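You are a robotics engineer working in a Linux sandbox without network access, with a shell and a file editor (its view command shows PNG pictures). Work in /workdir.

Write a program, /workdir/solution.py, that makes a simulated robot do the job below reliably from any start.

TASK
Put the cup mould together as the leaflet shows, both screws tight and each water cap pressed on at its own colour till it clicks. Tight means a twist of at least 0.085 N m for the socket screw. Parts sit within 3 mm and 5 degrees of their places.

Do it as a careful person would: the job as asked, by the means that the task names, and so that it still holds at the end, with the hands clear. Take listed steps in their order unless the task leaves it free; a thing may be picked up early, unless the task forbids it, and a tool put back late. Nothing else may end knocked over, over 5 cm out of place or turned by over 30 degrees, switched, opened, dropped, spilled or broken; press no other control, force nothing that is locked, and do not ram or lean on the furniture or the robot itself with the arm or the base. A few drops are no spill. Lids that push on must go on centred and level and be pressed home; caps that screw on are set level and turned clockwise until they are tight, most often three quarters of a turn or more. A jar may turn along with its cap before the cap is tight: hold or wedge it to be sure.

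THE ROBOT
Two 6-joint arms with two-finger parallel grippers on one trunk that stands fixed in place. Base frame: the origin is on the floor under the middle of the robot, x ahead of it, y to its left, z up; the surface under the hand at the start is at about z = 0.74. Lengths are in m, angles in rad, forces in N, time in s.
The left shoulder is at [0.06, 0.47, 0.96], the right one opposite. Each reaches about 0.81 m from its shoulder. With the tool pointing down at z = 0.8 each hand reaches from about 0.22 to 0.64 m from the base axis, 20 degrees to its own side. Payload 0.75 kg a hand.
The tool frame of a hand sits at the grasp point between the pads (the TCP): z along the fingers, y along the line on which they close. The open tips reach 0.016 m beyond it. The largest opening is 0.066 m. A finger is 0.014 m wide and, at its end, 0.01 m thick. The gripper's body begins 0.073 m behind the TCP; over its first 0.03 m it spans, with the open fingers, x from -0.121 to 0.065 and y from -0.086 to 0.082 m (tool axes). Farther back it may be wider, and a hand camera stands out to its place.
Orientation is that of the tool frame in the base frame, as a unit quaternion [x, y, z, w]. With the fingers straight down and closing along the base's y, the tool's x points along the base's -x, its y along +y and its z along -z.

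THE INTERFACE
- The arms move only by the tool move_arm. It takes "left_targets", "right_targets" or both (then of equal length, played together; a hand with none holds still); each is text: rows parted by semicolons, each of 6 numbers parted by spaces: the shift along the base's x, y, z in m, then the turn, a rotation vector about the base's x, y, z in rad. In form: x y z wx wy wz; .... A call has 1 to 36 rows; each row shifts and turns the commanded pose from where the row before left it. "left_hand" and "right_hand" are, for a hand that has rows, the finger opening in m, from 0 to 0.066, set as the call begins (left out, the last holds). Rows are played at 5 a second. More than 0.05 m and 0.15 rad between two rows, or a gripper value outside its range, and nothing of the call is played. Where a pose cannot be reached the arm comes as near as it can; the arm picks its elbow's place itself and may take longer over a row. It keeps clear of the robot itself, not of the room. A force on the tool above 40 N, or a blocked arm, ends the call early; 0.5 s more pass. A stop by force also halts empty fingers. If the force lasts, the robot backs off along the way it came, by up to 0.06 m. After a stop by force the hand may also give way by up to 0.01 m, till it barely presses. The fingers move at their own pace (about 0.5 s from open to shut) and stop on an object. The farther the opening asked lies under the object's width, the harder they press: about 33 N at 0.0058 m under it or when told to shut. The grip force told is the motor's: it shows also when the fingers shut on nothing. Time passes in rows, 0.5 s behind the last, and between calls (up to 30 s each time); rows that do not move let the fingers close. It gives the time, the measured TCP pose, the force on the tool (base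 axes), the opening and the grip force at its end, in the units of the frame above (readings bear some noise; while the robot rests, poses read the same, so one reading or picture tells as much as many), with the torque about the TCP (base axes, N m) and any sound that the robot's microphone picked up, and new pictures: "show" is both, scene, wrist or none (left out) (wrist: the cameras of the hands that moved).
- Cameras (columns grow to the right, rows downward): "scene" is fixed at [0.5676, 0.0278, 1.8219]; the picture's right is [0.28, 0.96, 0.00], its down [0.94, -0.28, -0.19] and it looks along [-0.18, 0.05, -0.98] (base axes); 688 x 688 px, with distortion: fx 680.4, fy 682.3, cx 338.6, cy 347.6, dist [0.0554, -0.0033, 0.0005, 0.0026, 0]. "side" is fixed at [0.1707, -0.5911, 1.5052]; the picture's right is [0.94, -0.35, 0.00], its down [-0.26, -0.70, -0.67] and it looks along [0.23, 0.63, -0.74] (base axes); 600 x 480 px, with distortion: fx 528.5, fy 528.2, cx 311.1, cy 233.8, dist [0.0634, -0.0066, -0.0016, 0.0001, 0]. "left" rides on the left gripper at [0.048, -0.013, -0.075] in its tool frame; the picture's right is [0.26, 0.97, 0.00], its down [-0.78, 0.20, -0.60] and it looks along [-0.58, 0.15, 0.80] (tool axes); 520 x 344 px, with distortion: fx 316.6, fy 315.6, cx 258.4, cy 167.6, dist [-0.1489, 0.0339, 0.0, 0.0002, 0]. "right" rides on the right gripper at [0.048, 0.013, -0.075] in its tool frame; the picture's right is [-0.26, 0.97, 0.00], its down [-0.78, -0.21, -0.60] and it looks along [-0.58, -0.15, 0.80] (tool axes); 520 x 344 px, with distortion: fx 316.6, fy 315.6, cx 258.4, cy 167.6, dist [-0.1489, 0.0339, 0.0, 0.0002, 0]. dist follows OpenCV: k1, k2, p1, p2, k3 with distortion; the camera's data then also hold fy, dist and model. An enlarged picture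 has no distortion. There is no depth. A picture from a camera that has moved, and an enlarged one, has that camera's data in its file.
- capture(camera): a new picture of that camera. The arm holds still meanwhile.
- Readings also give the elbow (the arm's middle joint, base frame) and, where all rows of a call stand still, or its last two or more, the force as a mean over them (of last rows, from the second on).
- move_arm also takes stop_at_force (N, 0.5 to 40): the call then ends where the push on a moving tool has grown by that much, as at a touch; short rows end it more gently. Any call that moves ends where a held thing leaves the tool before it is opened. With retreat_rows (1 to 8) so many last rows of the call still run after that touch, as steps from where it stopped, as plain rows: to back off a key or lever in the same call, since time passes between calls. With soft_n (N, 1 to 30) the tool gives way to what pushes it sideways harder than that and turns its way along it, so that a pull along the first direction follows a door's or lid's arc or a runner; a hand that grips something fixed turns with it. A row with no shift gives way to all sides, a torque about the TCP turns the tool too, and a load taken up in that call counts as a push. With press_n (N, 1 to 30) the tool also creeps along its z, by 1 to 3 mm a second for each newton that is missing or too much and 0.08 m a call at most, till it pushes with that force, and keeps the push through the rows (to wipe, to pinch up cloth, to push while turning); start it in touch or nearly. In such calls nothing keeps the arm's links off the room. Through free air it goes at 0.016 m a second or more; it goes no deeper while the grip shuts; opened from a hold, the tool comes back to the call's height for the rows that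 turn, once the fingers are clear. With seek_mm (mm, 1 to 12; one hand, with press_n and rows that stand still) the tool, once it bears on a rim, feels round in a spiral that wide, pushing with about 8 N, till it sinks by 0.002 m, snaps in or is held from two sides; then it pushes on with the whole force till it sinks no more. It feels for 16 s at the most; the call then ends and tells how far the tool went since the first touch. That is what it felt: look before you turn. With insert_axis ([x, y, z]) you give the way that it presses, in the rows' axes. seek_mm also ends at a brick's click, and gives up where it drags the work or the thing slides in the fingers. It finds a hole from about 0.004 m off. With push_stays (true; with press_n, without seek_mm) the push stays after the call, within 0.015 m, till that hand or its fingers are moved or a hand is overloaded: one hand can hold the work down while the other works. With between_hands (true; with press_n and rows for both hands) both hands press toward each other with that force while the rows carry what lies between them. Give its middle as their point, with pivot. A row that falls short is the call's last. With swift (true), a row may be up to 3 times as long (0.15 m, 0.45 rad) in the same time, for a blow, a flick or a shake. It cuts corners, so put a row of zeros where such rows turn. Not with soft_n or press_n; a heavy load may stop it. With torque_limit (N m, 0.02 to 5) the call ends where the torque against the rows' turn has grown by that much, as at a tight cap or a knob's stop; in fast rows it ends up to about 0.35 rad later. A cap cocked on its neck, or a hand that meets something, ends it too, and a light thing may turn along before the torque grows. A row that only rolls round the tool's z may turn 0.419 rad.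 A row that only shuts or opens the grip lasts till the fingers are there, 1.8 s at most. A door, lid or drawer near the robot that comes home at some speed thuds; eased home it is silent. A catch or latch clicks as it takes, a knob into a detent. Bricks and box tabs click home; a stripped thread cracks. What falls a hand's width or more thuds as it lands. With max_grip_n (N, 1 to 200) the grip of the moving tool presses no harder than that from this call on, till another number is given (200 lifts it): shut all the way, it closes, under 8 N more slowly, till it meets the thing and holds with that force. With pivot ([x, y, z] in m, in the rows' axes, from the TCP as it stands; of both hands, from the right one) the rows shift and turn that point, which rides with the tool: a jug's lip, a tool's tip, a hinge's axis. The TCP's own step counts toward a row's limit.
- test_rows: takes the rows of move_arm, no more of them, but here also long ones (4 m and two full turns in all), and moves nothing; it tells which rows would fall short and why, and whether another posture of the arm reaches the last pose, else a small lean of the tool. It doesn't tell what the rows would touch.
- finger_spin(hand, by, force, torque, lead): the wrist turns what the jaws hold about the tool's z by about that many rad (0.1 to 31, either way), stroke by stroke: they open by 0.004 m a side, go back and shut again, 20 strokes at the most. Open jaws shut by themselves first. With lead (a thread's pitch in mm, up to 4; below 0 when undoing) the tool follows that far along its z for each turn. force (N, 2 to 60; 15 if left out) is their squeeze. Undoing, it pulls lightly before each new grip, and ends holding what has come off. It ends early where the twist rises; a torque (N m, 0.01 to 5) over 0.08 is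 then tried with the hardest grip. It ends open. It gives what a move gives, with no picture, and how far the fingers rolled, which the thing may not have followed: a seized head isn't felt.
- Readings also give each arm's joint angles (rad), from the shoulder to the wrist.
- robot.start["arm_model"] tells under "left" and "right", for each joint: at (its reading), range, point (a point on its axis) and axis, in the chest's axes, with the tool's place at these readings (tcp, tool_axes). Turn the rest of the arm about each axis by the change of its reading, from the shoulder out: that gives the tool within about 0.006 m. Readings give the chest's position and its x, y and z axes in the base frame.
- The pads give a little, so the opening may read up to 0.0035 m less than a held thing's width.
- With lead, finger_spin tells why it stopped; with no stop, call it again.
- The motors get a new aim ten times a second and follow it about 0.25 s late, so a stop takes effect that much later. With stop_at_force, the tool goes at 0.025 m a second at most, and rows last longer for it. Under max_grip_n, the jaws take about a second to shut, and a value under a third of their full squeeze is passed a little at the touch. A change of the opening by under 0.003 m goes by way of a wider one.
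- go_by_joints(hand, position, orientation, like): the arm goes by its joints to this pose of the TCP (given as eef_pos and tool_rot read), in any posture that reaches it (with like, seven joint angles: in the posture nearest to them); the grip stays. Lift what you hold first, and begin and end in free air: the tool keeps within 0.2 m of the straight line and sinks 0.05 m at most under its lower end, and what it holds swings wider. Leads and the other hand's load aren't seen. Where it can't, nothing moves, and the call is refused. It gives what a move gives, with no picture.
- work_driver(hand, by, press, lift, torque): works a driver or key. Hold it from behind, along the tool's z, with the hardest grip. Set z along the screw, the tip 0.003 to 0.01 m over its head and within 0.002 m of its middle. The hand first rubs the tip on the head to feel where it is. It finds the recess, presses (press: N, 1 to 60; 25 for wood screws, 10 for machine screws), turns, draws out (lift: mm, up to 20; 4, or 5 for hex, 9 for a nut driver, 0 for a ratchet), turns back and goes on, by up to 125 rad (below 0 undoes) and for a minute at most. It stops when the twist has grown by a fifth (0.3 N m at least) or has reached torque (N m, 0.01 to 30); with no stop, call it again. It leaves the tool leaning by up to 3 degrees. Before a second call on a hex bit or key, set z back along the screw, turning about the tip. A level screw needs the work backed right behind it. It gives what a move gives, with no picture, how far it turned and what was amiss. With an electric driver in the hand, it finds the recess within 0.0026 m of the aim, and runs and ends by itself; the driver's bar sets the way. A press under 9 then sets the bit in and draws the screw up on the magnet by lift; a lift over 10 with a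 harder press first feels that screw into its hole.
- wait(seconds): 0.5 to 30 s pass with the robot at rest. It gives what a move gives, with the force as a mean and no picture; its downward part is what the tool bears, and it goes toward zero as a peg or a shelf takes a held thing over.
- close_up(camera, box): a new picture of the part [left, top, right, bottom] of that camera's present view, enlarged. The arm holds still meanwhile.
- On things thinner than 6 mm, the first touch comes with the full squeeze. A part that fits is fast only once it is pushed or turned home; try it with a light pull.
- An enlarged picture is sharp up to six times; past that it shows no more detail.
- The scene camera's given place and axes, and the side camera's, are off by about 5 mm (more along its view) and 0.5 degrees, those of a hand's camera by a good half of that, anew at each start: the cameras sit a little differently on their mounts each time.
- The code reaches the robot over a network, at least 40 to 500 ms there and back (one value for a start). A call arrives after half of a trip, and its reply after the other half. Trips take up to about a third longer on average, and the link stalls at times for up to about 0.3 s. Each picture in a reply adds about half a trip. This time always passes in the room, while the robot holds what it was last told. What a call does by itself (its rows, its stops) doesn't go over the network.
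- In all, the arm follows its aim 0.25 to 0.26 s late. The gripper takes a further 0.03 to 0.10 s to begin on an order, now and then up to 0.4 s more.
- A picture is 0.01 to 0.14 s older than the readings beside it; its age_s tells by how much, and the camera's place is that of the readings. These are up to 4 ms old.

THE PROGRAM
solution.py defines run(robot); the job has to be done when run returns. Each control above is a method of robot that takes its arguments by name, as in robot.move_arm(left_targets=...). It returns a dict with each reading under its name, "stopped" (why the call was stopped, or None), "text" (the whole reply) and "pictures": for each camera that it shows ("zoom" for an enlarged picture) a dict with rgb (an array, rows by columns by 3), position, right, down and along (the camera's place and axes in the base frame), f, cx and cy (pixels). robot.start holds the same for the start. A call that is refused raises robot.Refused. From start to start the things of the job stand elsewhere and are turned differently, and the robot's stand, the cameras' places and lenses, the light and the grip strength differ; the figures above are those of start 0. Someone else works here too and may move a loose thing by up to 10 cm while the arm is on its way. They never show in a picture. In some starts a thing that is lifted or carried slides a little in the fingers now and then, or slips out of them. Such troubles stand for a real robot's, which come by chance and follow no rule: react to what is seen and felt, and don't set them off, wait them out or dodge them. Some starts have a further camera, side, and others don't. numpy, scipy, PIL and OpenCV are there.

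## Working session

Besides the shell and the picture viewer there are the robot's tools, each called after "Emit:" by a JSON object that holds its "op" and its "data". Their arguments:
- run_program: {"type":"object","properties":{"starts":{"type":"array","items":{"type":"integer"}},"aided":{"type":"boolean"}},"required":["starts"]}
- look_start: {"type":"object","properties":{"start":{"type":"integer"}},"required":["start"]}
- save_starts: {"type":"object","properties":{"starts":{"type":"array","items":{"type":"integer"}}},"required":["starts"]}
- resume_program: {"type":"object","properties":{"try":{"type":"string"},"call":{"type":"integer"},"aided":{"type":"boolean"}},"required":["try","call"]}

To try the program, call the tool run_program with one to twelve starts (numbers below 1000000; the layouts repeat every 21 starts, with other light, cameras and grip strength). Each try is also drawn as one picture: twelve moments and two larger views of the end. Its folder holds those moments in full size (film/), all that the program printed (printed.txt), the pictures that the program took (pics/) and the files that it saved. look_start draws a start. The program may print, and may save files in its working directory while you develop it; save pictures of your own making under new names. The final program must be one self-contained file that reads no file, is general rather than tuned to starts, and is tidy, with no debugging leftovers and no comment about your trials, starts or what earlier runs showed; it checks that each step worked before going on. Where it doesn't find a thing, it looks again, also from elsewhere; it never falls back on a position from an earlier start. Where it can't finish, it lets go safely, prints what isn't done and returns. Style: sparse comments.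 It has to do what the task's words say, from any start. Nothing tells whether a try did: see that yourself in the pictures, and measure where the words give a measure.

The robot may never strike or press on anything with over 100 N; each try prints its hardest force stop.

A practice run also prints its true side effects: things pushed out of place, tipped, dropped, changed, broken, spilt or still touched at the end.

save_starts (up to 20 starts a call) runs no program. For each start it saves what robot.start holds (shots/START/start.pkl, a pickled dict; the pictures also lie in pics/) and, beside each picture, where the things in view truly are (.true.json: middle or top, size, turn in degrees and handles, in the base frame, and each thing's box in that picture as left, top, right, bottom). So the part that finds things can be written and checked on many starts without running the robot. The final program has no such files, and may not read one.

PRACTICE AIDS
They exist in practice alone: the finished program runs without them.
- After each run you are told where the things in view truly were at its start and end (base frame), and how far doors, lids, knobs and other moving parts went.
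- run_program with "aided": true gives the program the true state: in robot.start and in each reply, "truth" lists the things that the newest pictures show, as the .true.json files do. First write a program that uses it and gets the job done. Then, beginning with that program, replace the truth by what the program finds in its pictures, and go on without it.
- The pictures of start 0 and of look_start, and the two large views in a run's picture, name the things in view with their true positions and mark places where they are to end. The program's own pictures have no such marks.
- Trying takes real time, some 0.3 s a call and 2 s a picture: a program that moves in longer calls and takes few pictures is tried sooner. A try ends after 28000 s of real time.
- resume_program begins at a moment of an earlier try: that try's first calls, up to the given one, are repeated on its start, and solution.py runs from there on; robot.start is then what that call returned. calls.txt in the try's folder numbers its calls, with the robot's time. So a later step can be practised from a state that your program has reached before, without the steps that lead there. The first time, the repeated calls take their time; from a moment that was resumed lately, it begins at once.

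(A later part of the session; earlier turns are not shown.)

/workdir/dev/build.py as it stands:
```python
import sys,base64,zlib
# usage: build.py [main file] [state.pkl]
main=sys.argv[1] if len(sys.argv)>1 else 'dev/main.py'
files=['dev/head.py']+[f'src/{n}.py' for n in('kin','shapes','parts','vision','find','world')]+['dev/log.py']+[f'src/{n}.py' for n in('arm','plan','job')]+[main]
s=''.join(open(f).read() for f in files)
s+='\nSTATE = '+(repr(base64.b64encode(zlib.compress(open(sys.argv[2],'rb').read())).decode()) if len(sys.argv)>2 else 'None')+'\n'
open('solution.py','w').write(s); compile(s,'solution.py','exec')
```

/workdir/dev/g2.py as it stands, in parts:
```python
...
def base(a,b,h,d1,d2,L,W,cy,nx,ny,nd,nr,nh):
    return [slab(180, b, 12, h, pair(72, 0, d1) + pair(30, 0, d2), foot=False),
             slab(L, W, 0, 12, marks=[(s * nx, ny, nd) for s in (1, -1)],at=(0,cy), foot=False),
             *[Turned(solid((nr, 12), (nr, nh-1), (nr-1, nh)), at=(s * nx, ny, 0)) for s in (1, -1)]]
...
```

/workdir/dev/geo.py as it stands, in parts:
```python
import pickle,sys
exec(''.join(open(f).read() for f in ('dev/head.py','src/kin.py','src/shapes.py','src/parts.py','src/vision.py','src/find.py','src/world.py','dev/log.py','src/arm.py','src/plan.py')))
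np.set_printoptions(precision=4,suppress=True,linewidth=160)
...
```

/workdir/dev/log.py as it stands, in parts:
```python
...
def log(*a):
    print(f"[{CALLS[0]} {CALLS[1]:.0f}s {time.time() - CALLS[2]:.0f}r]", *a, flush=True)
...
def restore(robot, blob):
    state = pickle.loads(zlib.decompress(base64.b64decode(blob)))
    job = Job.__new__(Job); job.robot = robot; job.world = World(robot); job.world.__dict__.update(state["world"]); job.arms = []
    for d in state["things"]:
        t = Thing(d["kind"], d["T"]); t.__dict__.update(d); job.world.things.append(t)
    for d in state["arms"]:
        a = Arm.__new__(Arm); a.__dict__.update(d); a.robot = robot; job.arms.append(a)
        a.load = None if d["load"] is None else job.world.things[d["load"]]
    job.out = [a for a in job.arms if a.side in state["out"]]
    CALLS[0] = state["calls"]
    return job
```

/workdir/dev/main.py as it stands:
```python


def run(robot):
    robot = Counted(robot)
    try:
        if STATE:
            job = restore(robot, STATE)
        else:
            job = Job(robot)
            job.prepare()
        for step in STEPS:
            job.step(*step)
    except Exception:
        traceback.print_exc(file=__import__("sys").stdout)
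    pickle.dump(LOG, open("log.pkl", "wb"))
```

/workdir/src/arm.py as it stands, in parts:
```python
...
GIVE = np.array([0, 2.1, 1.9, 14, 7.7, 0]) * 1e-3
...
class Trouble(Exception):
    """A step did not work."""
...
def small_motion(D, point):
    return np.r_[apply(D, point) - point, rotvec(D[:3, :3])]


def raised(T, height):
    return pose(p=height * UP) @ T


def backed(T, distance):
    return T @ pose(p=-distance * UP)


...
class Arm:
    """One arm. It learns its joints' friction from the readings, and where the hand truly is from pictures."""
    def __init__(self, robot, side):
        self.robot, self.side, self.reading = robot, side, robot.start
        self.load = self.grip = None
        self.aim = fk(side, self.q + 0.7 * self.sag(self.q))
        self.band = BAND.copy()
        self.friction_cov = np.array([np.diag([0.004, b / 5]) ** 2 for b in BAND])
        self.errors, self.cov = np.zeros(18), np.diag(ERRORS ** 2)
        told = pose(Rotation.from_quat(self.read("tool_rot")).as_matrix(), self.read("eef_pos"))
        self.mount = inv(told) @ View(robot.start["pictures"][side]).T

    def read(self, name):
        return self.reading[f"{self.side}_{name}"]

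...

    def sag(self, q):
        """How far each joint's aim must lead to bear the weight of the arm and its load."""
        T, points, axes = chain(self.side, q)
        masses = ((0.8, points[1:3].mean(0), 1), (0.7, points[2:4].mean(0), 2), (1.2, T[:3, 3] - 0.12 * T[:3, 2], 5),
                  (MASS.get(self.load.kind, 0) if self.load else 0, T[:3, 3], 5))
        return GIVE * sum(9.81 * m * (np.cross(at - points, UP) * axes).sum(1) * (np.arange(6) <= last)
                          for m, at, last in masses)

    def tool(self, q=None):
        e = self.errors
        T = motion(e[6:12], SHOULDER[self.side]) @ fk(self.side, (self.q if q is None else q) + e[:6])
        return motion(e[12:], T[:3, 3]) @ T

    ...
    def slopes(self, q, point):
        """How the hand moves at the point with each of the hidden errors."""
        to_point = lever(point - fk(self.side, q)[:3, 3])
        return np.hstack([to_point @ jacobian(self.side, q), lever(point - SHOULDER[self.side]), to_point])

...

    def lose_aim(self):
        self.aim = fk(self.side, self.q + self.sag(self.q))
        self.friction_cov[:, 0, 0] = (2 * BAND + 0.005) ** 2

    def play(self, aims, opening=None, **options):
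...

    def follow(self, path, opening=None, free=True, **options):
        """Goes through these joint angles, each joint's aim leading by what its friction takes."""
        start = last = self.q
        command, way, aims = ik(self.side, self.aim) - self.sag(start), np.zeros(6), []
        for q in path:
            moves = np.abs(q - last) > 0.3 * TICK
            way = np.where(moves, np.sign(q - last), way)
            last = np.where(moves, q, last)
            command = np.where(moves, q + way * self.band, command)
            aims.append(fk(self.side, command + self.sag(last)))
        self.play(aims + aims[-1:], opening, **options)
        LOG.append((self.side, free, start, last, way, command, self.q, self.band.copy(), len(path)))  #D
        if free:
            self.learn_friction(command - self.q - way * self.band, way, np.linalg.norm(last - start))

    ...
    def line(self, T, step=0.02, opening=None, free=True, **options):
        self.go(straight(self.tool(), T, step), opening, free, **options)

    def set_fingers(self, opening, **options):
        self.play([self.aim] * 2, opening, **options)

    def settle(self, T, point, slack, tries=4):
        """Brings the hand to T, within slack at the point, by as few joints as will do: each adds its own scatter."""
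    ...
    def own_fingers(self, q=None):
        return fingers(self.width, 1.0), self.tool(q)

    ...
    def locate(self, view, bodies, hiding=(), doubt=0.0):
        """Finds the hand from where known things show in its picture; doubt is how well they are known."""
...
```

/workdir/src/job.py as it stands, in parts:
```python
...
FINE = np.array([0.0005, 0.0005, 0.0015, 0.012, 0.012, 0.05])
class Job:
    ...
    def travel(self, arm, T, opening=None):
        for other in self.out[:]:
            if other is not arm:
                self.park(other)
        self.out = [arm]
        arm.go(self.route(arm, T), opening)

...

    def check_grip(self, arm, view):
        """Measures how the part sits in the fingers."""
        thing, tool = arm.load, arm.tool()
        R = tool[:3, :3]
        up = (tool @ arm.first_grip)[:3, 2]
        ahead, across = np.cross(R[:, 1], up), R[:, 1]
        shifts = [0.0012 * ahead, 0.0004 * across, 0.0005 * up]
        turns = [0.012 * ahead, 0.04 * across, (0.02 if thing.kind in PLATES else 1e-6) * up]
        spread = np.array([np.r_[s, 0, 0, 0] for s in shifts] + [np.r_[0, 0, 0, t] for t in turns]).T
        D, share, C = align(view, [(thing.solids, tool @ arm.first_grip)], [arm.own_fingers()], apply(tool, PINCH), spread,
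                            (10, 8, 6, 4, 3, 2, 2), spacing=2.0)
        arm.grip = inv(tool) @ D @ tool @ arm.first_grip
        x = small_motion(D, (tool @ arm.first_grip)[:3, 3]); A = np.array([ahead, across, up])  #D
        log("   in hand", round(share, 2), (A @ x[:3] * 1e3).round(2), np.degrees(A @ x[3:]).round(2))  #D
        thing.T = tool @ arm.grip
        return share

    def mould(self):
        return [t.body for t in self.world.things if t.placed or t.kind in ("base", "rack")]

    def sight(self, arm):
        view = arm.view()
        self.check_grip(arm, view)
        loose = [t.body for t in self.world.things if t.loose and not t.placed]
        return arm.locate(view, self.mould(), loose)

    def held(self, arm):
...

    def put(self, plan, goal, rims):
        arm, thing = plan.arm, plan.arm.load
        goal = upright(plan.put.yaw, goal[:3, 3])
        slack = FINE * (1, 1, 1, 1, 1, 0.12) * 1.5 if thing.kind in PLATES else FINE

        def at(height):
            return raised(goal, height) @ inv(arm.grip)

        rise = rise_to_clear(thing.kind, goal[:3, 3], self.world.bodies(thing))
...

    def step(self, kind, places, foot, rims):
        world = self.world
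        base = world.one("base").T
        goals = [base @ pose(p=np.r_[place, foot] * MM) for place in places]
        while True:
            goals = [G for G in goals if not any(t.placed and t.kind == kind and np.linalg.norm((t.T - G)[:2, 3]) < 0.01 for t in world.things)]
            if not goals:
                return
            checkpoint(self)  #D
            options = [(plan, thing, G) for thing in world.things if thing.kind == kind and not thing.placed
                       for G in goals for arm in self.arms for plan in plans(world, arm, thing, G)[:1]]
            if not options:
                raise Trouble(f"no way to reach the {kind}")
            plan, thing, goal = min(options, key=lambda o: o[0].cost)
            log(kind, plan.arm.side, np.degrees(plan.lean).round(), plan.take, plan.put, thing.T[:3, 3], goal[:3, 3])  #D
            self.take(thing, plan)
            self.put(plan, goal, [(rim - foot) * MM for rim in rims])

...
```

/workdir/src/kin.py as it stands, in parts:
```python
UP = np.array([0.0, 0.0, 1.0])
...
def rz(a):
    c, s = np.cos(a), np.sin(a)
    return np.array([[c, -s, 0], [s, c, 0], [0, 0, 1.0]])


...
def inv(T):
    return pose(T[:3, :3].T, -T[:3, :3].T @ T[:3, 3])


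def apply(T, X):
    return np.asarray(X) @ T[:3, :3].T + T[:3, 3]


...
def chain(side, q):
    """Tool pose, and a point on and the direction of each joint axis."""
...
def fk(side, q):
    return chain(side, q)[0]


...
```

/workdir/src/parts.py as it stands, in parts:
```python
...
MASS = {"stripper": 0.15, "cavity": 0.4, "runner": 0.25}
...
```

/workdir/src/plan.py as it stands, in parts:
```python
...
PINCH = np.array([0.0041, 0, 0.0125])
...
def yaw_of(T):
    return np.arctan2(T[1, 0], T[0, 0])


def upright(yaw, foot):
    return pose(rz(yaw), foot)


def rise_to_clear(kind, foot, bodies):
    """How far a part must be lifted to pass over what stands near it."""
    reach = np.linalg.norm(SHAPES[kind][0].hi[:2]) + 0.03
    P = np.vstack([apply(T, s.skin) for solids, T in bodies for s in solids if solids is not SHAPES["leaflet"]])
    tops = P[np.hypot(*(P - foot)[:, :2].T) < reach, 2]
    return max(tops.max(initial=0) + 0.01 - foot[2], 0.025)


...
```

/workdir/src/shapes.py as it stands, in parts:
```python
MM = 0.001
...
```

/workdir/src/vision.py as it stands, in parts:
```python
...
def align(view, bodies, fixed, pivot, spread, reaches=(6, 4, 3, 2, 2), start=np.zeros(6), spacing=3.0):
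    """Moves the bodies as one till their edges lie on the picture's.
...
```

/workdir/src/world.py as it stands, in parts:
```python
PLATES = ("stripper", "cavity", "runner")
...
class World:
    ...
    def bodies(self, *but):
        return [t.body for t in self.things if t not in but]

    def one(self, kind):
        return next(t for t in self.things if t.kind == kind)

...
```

View /workdir/my/z.png

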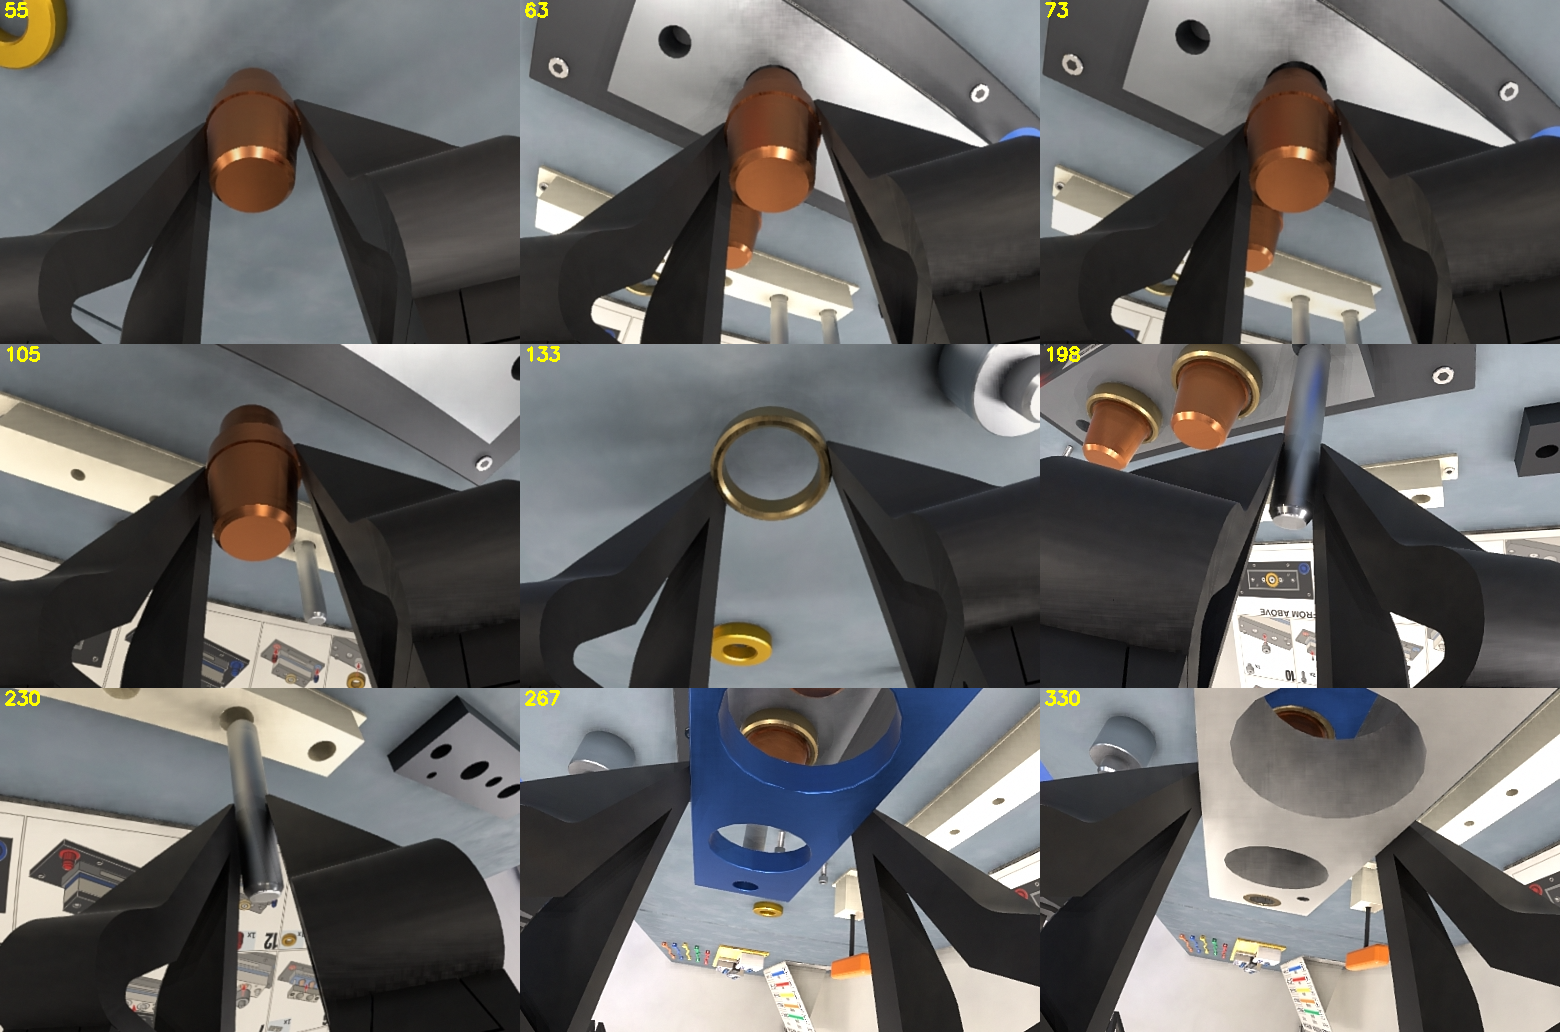

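```bash
cd /workdir; python3 - <<'E'
s=open('src/arm.py').read()
a=s.index('    def sag(self, q):'); b=s.index('    def tool(self, q=None):')
s=s[:a]+'''    def sag(self, q):
        """How far each joint's aim must lead to bear the weight of the arm and its load, and to push down."""
        T, points, axes = chain(self.side, q)
        load = (MASS.get(self.load.kind, 0) if self.load else 0) - self.push / 9.81
        masses = ((0.8, points[1:3].mean(0), 1), (0.7, points[2:4].mean(0), 2), (1.2, apply(T, -0.12 * UP), 5),
                  (load, apply(T, PINCH), 5))
        return GIVE * sum(9.81 * m * (np.cross(at - points, UP) * axes).sum(1) * (np.arange(6) <= last)
                          for m, at, last in masses)

'''+s[b:]
s=s.replace("        self.load = self.grip = None\n","        self.load = self.grip = None\n        self.push = 0.0\n")
s=s.replace("""    def lose_aim(self):
""","""    def lose_aim(self):
        self.push = 0.0
""")
s=s.replace("def follow(self, path, opening=None, free=True, **options):","def follow(self, path, opening=None, free=True, push=0.0, **options):")
s=s.replace("""np.zeros(6), []
        for q in path:""","""np.zeros(6), []
        self.push = push
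        for q in path:""")
s=s.replace("        if free:\n            self.learn_friction","        if free and not push:\n            self.learn_friction")
s=s.replace('''    def set_fingers(self, opening, **options):''','''    def rub(self, point, push, radius, shift=np.zeros(3)):
        """Pushes down while the point slides by shift and circles. Shoulder and elbow keep their aims."""
        joints = [0, 3, 4, 5]
        J = self.slopes(self.q, point)[:, joints] * np.array([1, 1, 0.3, 0.05, 0.05, 0.08])[:, None]
        steps = np.zeros((6, 3))
        steps[joints] = np.linalg.pinv(J)[:, :3]
        sizes = np.r_[0, 0, 0.5, [1] * 9, 0.5, 0] if radius else np.zeros(3)
        places = [shift * min(1, k / 3) + radius * size * rz(k * np.pi / 4)[:, 0] for k, size in enumerate(sizes)]
        self.follow([self.q + steps @ p for p in places], push=push)

    def relax(self, opening=None):
        self.push = 0.0
        self.play([fk(self.side, self.q + self.sag(self.q))] * 2, opening)

    def set_fingers(self, opening, **options):''')
open('src/arm.py','w').write(s)

s=open('src/job.py').read()
a=s.index('STEPS = '); b=s.index('COARSE')
s=s[:a]+'''STEPS = [("core", [(30, 0), (-30, 0)], 12, 32),
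         ("ring", [(30, 0), (-30, 0)], 32, 54),
         ("pillar", [(72, 0), (-72, 0)], 12, 32),
         ("stripper", [(0, 0)], 32, 82),
         ("cavity", [(0, 0)], 42, 82),
         ("insert", [(30, 0), (-30, 0)], 42, 70),
         ("runner", [(0, 0)], 70, 82),
         ("screw", [(57, 17), (-57, -17)], 70, 84),
         ("bush", [(0, 0)], 70.5, 84),
         ("collar", [(0, 0)], 84, 96),
         ("red cap", [(112, -36)], 12, 28),
         ("blue cap", [(-112, -36)], 12, 28)]
'''+s[b:]
a=s.index('    def check_grip('); b=s.index('    def mould(self)')
s=s[:a]+'''    def check_grip(self, arm, view):
        """Measures how the part sits in the fingers, and gives the share of its edges that show there."""
        thing, tool = arm.load, arm.tool()
        held, pinch, across = tool @ arm.grip, apply(tool, PINCH), tool[:3, 1]
        up = held[:3, 2]
        ahead = np.cross(across, up)
        shifts = [0.0008 * ahead, 0.0001 * across, 0.0004 * up]
        turns = [0.002 * ahead, 0.015 * across, (0.003 if thing.kind in PLATES else 1e-6) * up]
        spread = np.array([np.r_[s, 0, 0, 0] for s in shifts] + [np.r_[0, 0, 0, t] for t in turns]).T

        def fit(reaches, tilt=0.0):
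            return align(view, [(thing.solids, held)], [arm.own_fingers()], pinch, spread, reaches,
                         np.r_[0, 0, 0, tilt * across], 2.0)[1::-1]

        share, D = fit((3, 2, 2))
        if share < 0.8:
            other = max((fit((10, 8, 6, 4, 3, 2, 2), tilt) for tilt in (0, -0.06, 0.06)), key=first)
            if other[0] > share + 0.05:
                share, D = other
        thing.T = D @ held
        arm.grip = inv(tool) @ thing.T
        x = small_motion(inv(arm.first_grip) @ arm.grip, np.zeros(3))  #D
        log("   in hand", round(share, 2), (x[:3] * 1e3).round(2), np.degrees(x[3:]).round(2))  #D
        return share

'''+s[b:]
s=s.replace('''        return arm.locate(view, self.mould(), loose)
''','''        share = arm.locate(view, self.mould(), loose)
        top = self.top()
        if top.loose:
            others = [*self.world.bodies(top), arm.own_fingers()]
            D, seen, _ = align(view, [top.body], others, top.T[:3, 3], [4e-4, 4e-4, 1e-6, 1e-6, 1e-6, 0.002], (3, 2, 2))
            if seen > 0.6:
                top.T = D @ top.T
            log("   top", round(seen, 2), ((top.T - self.world.one("base").T)[:2, 3] * 1e3).round(2))  #D
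        return share

    def top(self):
        """The plate that lies uppermost, or the base."""
        return max((t for t in self.world.things if t.kind == "base" or t.placed and t.kind in PLATES), key=lambda t: t.T[2, 3])
''')
a=s.index('    def put(self'); b=s.index('    def step(self')
s=s[:a]+'''    def put(self, plan, goal, rim):
        arm, thing = plan.arm, plan.arm.load
        host = self.world.one("base") if thing.kind in PLATES or "cap" in thing.kind else self.top()
        level = upright(yaw_of(self.world.one("base").T) + np.pi * round((yaw_of(host.T) - yaw_of(self.world.one("base").T)) / np.pi), [*self.world.one("base").T[:2, 3], host.T[2, 3]])
        seat = inv(level) @ upright(plan.put.yaw, goal[:3, 3])
        slack = FINE * (1, 1, 1, 1, 1, 0.12) * 1.5 if thing.kind in PLATES else FINE

        def at(height):
            return raised(host.T @ seat, height) @ inv(arm.grip)

        def off():
            return (self.held(arm) - host.T @ seat)[:3, 3]

        rise = rise_to_clear(thing.kind, goal[:3, 3], self.world.bodies(thing))
        self.travel(arm, at(max(rise, rim + 0.01)))
        self.sight(arm)
        for attempt in range(9):
            if attempt % 3 == 0:
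                arm.line(at(rim + 0.006), 0.008, free=attempt == 0)
                self.sight(arm)
                log("   hover", self.off(arm, host.T @ seat))  #D
                arm.settle(at(rim + 0.004), goal[:3, 3] + rim * UP, slack, 2)
                log("   ready", self.off(arm, host.T @ seat))  #D
                arm.line(at(rim - 0.0005), 0.002, free=False)
                log("   touch", self.off(arm, host.T @ seat), arm.read("contact_force"))  #D
            else:
                self.sight(arm)
                log("   stuck at", self.off(arm, host.T @ seat))  #D
            arm.rub(self.held(arm)[:3, 3], 6 + attempt % 3, 0.001 + 0.0005 * attempt, -off() * (1, 1, 0))
            log("   rubbed", self.off(arm, host.T @ seat), arm.read("contact_force"), arm.reading["text"][-200:] if "lick" in arm.reading["text"] else "")  #D
            if off()[2] < rim - 0.003:
                break
        else:
            raise Trouble(f"the {thing.kind} does not go in")
        for push in (6, 10, 14, 18, 22):
            height = np.inf
            while 0.001 < off()[2] < height - 0.004:
                height = off()[2]
                arm.line(at(max(height - 0.02, 0)), 0.003, free=False)
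                log("   down", self.off(arm, host.T @ seat), arm.read("contact_force"), arm.reading["text"][-200:] if "lick" in arm.reading["text"] else "")  #D
            arm.rub(self.held(arm)[:3, 3], push, 0.0001 * (push - 6))
            log("   pressed", push, self.off(arm, host.T @ seat), arm.read("contact_force"), arm.reading["text"][-200:] if "lick" in arm.reading["text"] else "")  #D
            if off()[2] < 0.001:
                break
        thing.T, thing.placed, arm.load = host.T @ seat, True, None
        arm.relax()
        arm.set_fingers(plan.put.opening)
        log("   let go", self.off(arm, host.T @ seat))  #D
        arm.line(backed(arm.tool(), 0.04), 0.01)
        view = arm.view()
        arm.locate(view, [b for b in self.mould() if b[1] is not thing.T], [thing.body])
        others = [*self.world.bodies(thing), arm.own_fingers()]
        D, share, C = align(view, [thing.body], others, goal[:3, 3], [0.0005, 0.0005, 0.004, 0.01, 0.01, 0.005], (12, 8, 6, 4, 3, 2, 2))
        log("   placed", round(share, 2), (small_motion(D, goal[:3, 3]) * 1e3).round(1))  #D

'''+s[b:]
s=s.replace("def step(self, kind, places, foot, rims):","def step(self, kind, places, foot, rim):").replace("[(rim - foot) * MM for rim in rims]","(rim - foot) * MM")
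open('src/job.py','w').write(s)
s=open('dev/log.py').read()
s=s.replace("a = Arm.__new__(Arm); a.__dict__.update(d)","a = Arm.__new__(Arm); a.push = 0.0; a.__dict__.update(d)")
open('dev/log.py','w').write(s)
E
python3 dev/build.py dev/main.py runs/011_start2/state315.pkl
```

```text
(no output)
```

Emit:
{"op": "resume_program", "data": {"try": "011_start2", "call": 315, "aided": true}}

```text
start 2: the program ran to its end; ended at 649 s after 44 calls; force stops 0; side effects: mould insert is still touched; picture: runs/012_start2/film.png
truly, at the start (base frame, m): blue stripper plate middle [0.28, 0.188, 0.745], turned -126.0 degrees; thick cavity plate middle [0.395, 0.244, 0.754], turned -90.0 degrees; black runner plate middle [0.523, 0.18, 0.747], turned 91.0 degrees; guide pillar middle [0.547, 0.03, 0.779], turned -90.0 degrees; copper core middle [0.568, -0.422, 0.767], turned -38.0 degrees; brass stripper ring middle [0.305, -0.435, 0.745], turned 146.0 degrees; steel cavity insert middle [0.299, -0.175, 0.76], turned 26.0 degrees; guide pillar middle [0.547, -0.015, 0.779], turned -90.0 degrees; copper core middle [0.486, -0.08, 0.767], turned -149.0 degrees; brass stripper ring middle [0.611, -0.106, 0.745], turned 89.0 degrees; steel cavity insert middle [0.291, -0.35, 0.76], turned 79.0 degrees; sprue bush middle [0.378, -0.296, 0.753], turned -166.0 degrees; wide locating ring middle [0.476, -0.477, 0.746], turned -97.0 degrees; socket screw middle [0.441, -0.24, 0.752], turned -78.0 degrees; socket screw middle [0.499, -0.283, 0.752], turned -34.0 degrees; blue water cap middle [0.276, 0.046, 0.753], turned 91.0 degrees
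truly, at the end (base frame, m): blue stripper plate middle [0.409, -0.07, 0.797], turned -89.0 degrees; thick cavity plate middle [0.409, -0.071, 0.816], turned -89.0 degrees; black runner plate middle [0.523, 0.18, 0.747], turned 91.0 degrees; guide pillar middle [0.409, 0.001, 0.787], turned -78.0 degrees; copper core middle [0.41, -0.1, 0.779], turned 33.0 degrees; brass stripper ring middle [0.41, -0.1, 0.777], turned -177.0 degrees; steel cavity insert middle [0.41, -0.102, 0.83], turned 30.0 degrees; guide pillar middle [0.41, -0.142, 0.789], turned -56.0 degrees; copper core middle [0.37, -0.048, 0.784], turned -86.0 degrees; brass stripper ring middle [0.419, -0.028, 0.777], turned 128.0 degrees; steel cavity insert middle [0.291, -0.35, 0.76], turned 79.0 degrees; sprue bush middle [0.378, -0.296, 0.753], turned -166.0 degrees; wide locating ring middle [0.476, -0.477, 0.746], turned -97.0 degrees; socket screw middle [0.441, -0.24, 0.752], turned -78.0 degrees; socket screw middle [0.499, -0.283, 0.752], turned -34.0 degrees; blue water cap middle [0.276, 0.046, 0.753], turned 91.0 degrees
 -3.2  1.1] 3.6
[341 615s 372r]    top 0.27 [0. 0.]
[341 615s 372r]    hover [-0.38 -6.35 30.54 -0.27 -0.   -1.54]
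[343 618s 375r]    ready [-0.25 -4.89 30.99 -0.15 -0.12 -0.94]
[344 619s 377r]    touch [ 1.47 -5.42 30.3  -0.25  0.   -0.22] [-2.0, -14.8, 19.0]
[345 623s 381r]    rubbed [ 0.31 -5.86 29.31 -0.36  0.63 -0.48] [3.7, -6.9, 18.8] 
[346 623s 382r]    in hand 0.6 [ 0.98 -0.19  1.48] [ 0.13 -0.83 -0.  ]
[346 623s 383r]    locate 550 0.5 [-0.   0.4  0.   0.7 -4.9  0.1] 3.7
[346 623s 383r]    top 0.37 [0. 0.]
[346 623s 383r]    stuck at [ 0.   -5.87 29.26 -0.27  1.05 -0.48]
[347 627s 387r]    rubbed [-0.27 -6.09 28.57 -0.34  0.94 -0.69] [8.1, -1.0, 18.9] 
[348 627s 388r]    in hand 0.65 [ 0.63 -0.28  1.68] [ 0.12 -0.58 -0.  ]
[348 627s 389r]    locate 548 0.5 [ 0.   0.2  0.1  0.9 -2.   0.2] 3.8
[348 627s 389r]    top 0.4 [0. 0.]
[348 627s 389r]    stuck at [-0.62 -6.17 28.79 -0.34  1.19 -0.69]
[349 632s 394r]    rubbed [-0.47 -5.03 27.34 -0.57  1.36 -0.96] [4.8, -4.6, 17.2] 
[351 633s 397r]    in hand 0.63 [ 0.43 -0.31  1.82] [ 0.11 -0.46 -0.  ]
[351 633s 397r]    locate 544 0.47 [ 0.7 -0.1 -0.   2.   1.8  2.6] 3.8
[351 633s 397r]    top 0.4 [0. 0.]
[351 633s 397r]    hover [-0.91 -5.06 27.67 -0.57  0.79 -0.67]
[353 636s 400r]    ready [-0.89 -4.12 27.84 -0.46  0.68 -0.13]
[354 637s 402r]    touch [-0.01 -3.68 28.67 -0.35  0.22  0.24] [9.1, -2.0, 6.0]
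[355 641s 406r]    rubbed [-2.67 -1.66 28.29 -0.34  0.62  0.87] [5.8, -2.9, 6.5] 
[356 641s 407r]    in hand 0.65 [ 0.73 -0.13  1.97] [ 0.16 -1.33 -0.  ]
[356 641s 408r]    locate 484 0.62 [-0.6  1.1  0.4 -2.1 -9.5 -2.9] 4.0
[356 641s 408r]    top 0.36 [0. 0.]
[356 641s 408r]    stuck at [-1.84 -0.73 28.81 -0.67 -0.51  0.72]
[357 645s 412r]    rubbed [-0.98 -0.59 28.48 -0.59 -0.72  1.57] [6.1, -3.4, 7.2] 
[358 645s 413r]    in hand 0.66 [ 0.48 -0.03  1.95] [ 0.25 -0.99  0.  ]
[358 645s 413r]    locate 483 0.62 [-0.3  0.6  0.2 -2.5 -2.6 -1.3] 1.5
[358 645s 413r]    top 0.36 [0. 0.]
[358 645s 413r]    stuck at [-1.09 -0.15 28.63 -0.61 -0.39  1.53]
[359 649s 417r]    rubbed [-0.29 -0.27 29.04 -0.59 -0.65  2.63] [4.7, -3.4, 5.6] 
Traceback (most recent call last):
  File "solution.py", line 1476, in run
    job.step(*step)
    ~~~~~~~~^^^^^^^
  File "solution.py", line 1456, in step
    self.put(plan, goal, (rim - foot) * MM)
    ~~~~~~~~^^^^^^^^^^^^^^^^^^^^^^^^^^^^^^^
  File "solution.py", line 1418, in put
    raise Trouble(f"the {thing.kind} does not go in")
<run_path>.Trouble: the insert does not go in
```

```bash
cd /workdir; cut -c1-170 runs/012_start2/printed.txt | head -50; ls runs/012_start2/pics | grep png | tr '\n' ' '
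```

```text
[315 0s 299r] checkpoint
[315 0s 318r] insert right 0.0 Stance(cost=np.float64(0.0), yaw=np.float64(0.881682791352122), opening=0.032) Stance(cost=np.float64(3.1193672502401277), yaw=np.float64(0
[320 582s 334r]    locate 497 0.49 [ 0.3 -0.1  0.5  1.6 -1.8  2. ] 3.7
[320 582s 334r]    seen insert 0.74 [-0.5 -0.1 -0. ]
[324 588s 337r]    at grasp 2 [-0.4  0.3 -0.2 13.5 -5.7  4.2]
[325 589s 337r]    gripped 0.0169 24.9 [-0.3  0.5  0.2 12.7 -5.   4.2]
[326 590s 338r]    lifted 0.0169 [0.0, 0.4, -4.6]
[327 590s 339r]    in hand 0.72 [ 0.37 -0.31 -0.07] [-0.19  0.84  0.  ]
[329 593s 342r]    in hand 0.7 [-0.03 -0.35 -0.09] [-0.27  1.57  0.  ]
[329 593s 342r]    locate 583 0.38 [-1.8  0.8 -0.4 -4.1 -9.  -5.3] 2.8
[329 593s 342r]    top 0.24 [0. 0.]
[331 595s 345r]    in hand 0.68 [ 1.35 -0.36  1.1 ] [-0.26 -1.2  -0.  ]
[331 595s 345r]    locate 602 0.35 [-0.4  0.4 -0.2 -1.6 -5.9 -2.5] 2.9
[331 595s 345r]    top 0.27 [0. 0.]
[331 595s 345r]    hover [ 3.81 -8.65 43.82 -0.12 -3.5  -1.26]
[333 598s 349r]    ready [ 4.22 -8.74 43.63 -0.46 -1.15 -0.66]
[334 601s 352r]    touch [ 4.95 -8.34 42.76 -0.85 -1.37 -0.14] [-2.1, -10.9, 27.4]
[335 605s 356r]    rubbed [-0.11 -6.56 35.45 -0.57  0.28 -0.85] [4.2, -6.0, 23.1] 
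[336 605s 358r]    in hand 0.63 [ 1.41 -0.32  1.43] [-0.18 -1.34 -0.  ]
[336 605s 358r]    locate 561 0.4 [-1.   1.4  0.2 -3.2 -9.2 -4.2] 3.3
[336 605s 358r]    top 0.23 [0. 0.]
[336 605s 358r]    stuck at [-0.04 -6.52 35.78 -0.48  0.14 -0.85]
[337 610s 363r]    rubbed [ 0.05 -7.02 34.29 -0.49  0.26 -1.31] [1.3, -8.1, 21.6] 
[338 610s 364r]    in hand 0.67 [ 1.31 -0.27  1.54] [-0.07 -1.23 -0.  ]
[338 610s 365r]    locate 565 0.39 [-1.4  1.8  0.3 -3.8 -9.5 -6. ] 3.4
[338 610s 365r]    top 0.15 [0. 0.]
[338 610s 365r]    stuck at [-0.04 -6.96 34.4  -0.38  0.36 -1.31]
[339 614s 370r]    rubbed [-0.24 -6.43 30.37 -0.39  0.42 -1.77] [8.4, -0.3, 23.0] 
[341 615s 372r]    in hand 0.62 [ 1.29 -0.18  1.54] [ 0.05 -1.25 -0.  ]
[341 615s 372r]    locate 552 0.48 [-0.5  0.7 -0.3  0.1 -3.2  1.1] 3.6
[341 615s 372r]    top 0.27 [0. 0.]
[341 615s 372r]    hover [-0.38 -6.35 30.54 -0.27 -0.   -1.54]
[343 618s 375r]    ready [-0.25 -4.89 30.99 -0.15 -0.12 -0.94]
[344 619s 377r]    touch [ 1.47 -5.42 30.3  -0.25  0.   -0.22] [-2.0, -14.8, 19.0]
[345 623s 381r]    rubbed [ 0.31 -5.86 29.31 -0.36  0.63 -0.48] [3.7, -6.9, 18.8] 
[346 623s 382r]    in hand 0.6 [ 0.98 -0.19  1.48] [ 0.13 -0.83 -0.  ]
[346 623s 383r]    locate 550 0.5 [-0.   0.4  0.   0.7 -4.9  0.1] 3.7
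[346 623s 383r]    top 0.37 [0. 0.]
[346 623s 383r]    stuck at [ 0.   -5.87 29.26 -0.27  1.05 -0.48]
[347 627s 387r]    rubbed [-0.27 -6.09 28.57 -0.34  0.94 -0.69] [8.1, -1.0, 18.9] 
[348 627s 388r]    in hand 0.65 [ 0.63 -0.28  1.68] [ 0.12 -0.58 -0.  ]
[348 627s 389r]    locate 548 0.5 [ 0.   0.2  0.1  0.9 -2.   0.2] 3.8
[348 627s 389r]    top 0.4 [0. 0.]
[348 627s 389r]    stuck at [-0.62 -6.17 28.79 -0.34  1.19 -0.69]
[349 632s 394r]    rubbed [-0.47 -5.03 27.34 -0.57  1.36 -0.96] [4.8, -4.6, 17.2] 
[351 633s 397r]    in hand 0.63 [ 0.43 -0.31  1.82] [ 0.11 -0.46 -0.  ]
[351 633s 397r]    locate 544 0.47 [ 0.7 -0.1 -0.   2.   1.8  2.6] 3.8
[351 633s 397r]    top 0.4 [0. 0.]
[351 633s 397r]    hover [-0.91 -5.06 27.67 -0.57  0.79 -0.67]
[353 636s 400r]    ready [-0.89 -4.12 27.84 -0.46  0.68 -0.13]
350_left.png 356_right.png 363_right.png 365_right.png 367_right.png 373_right.png 375_right.png 378_right.png 383_right.png 385_right.png 388_right.png 394_right.png 396_right.png 
```

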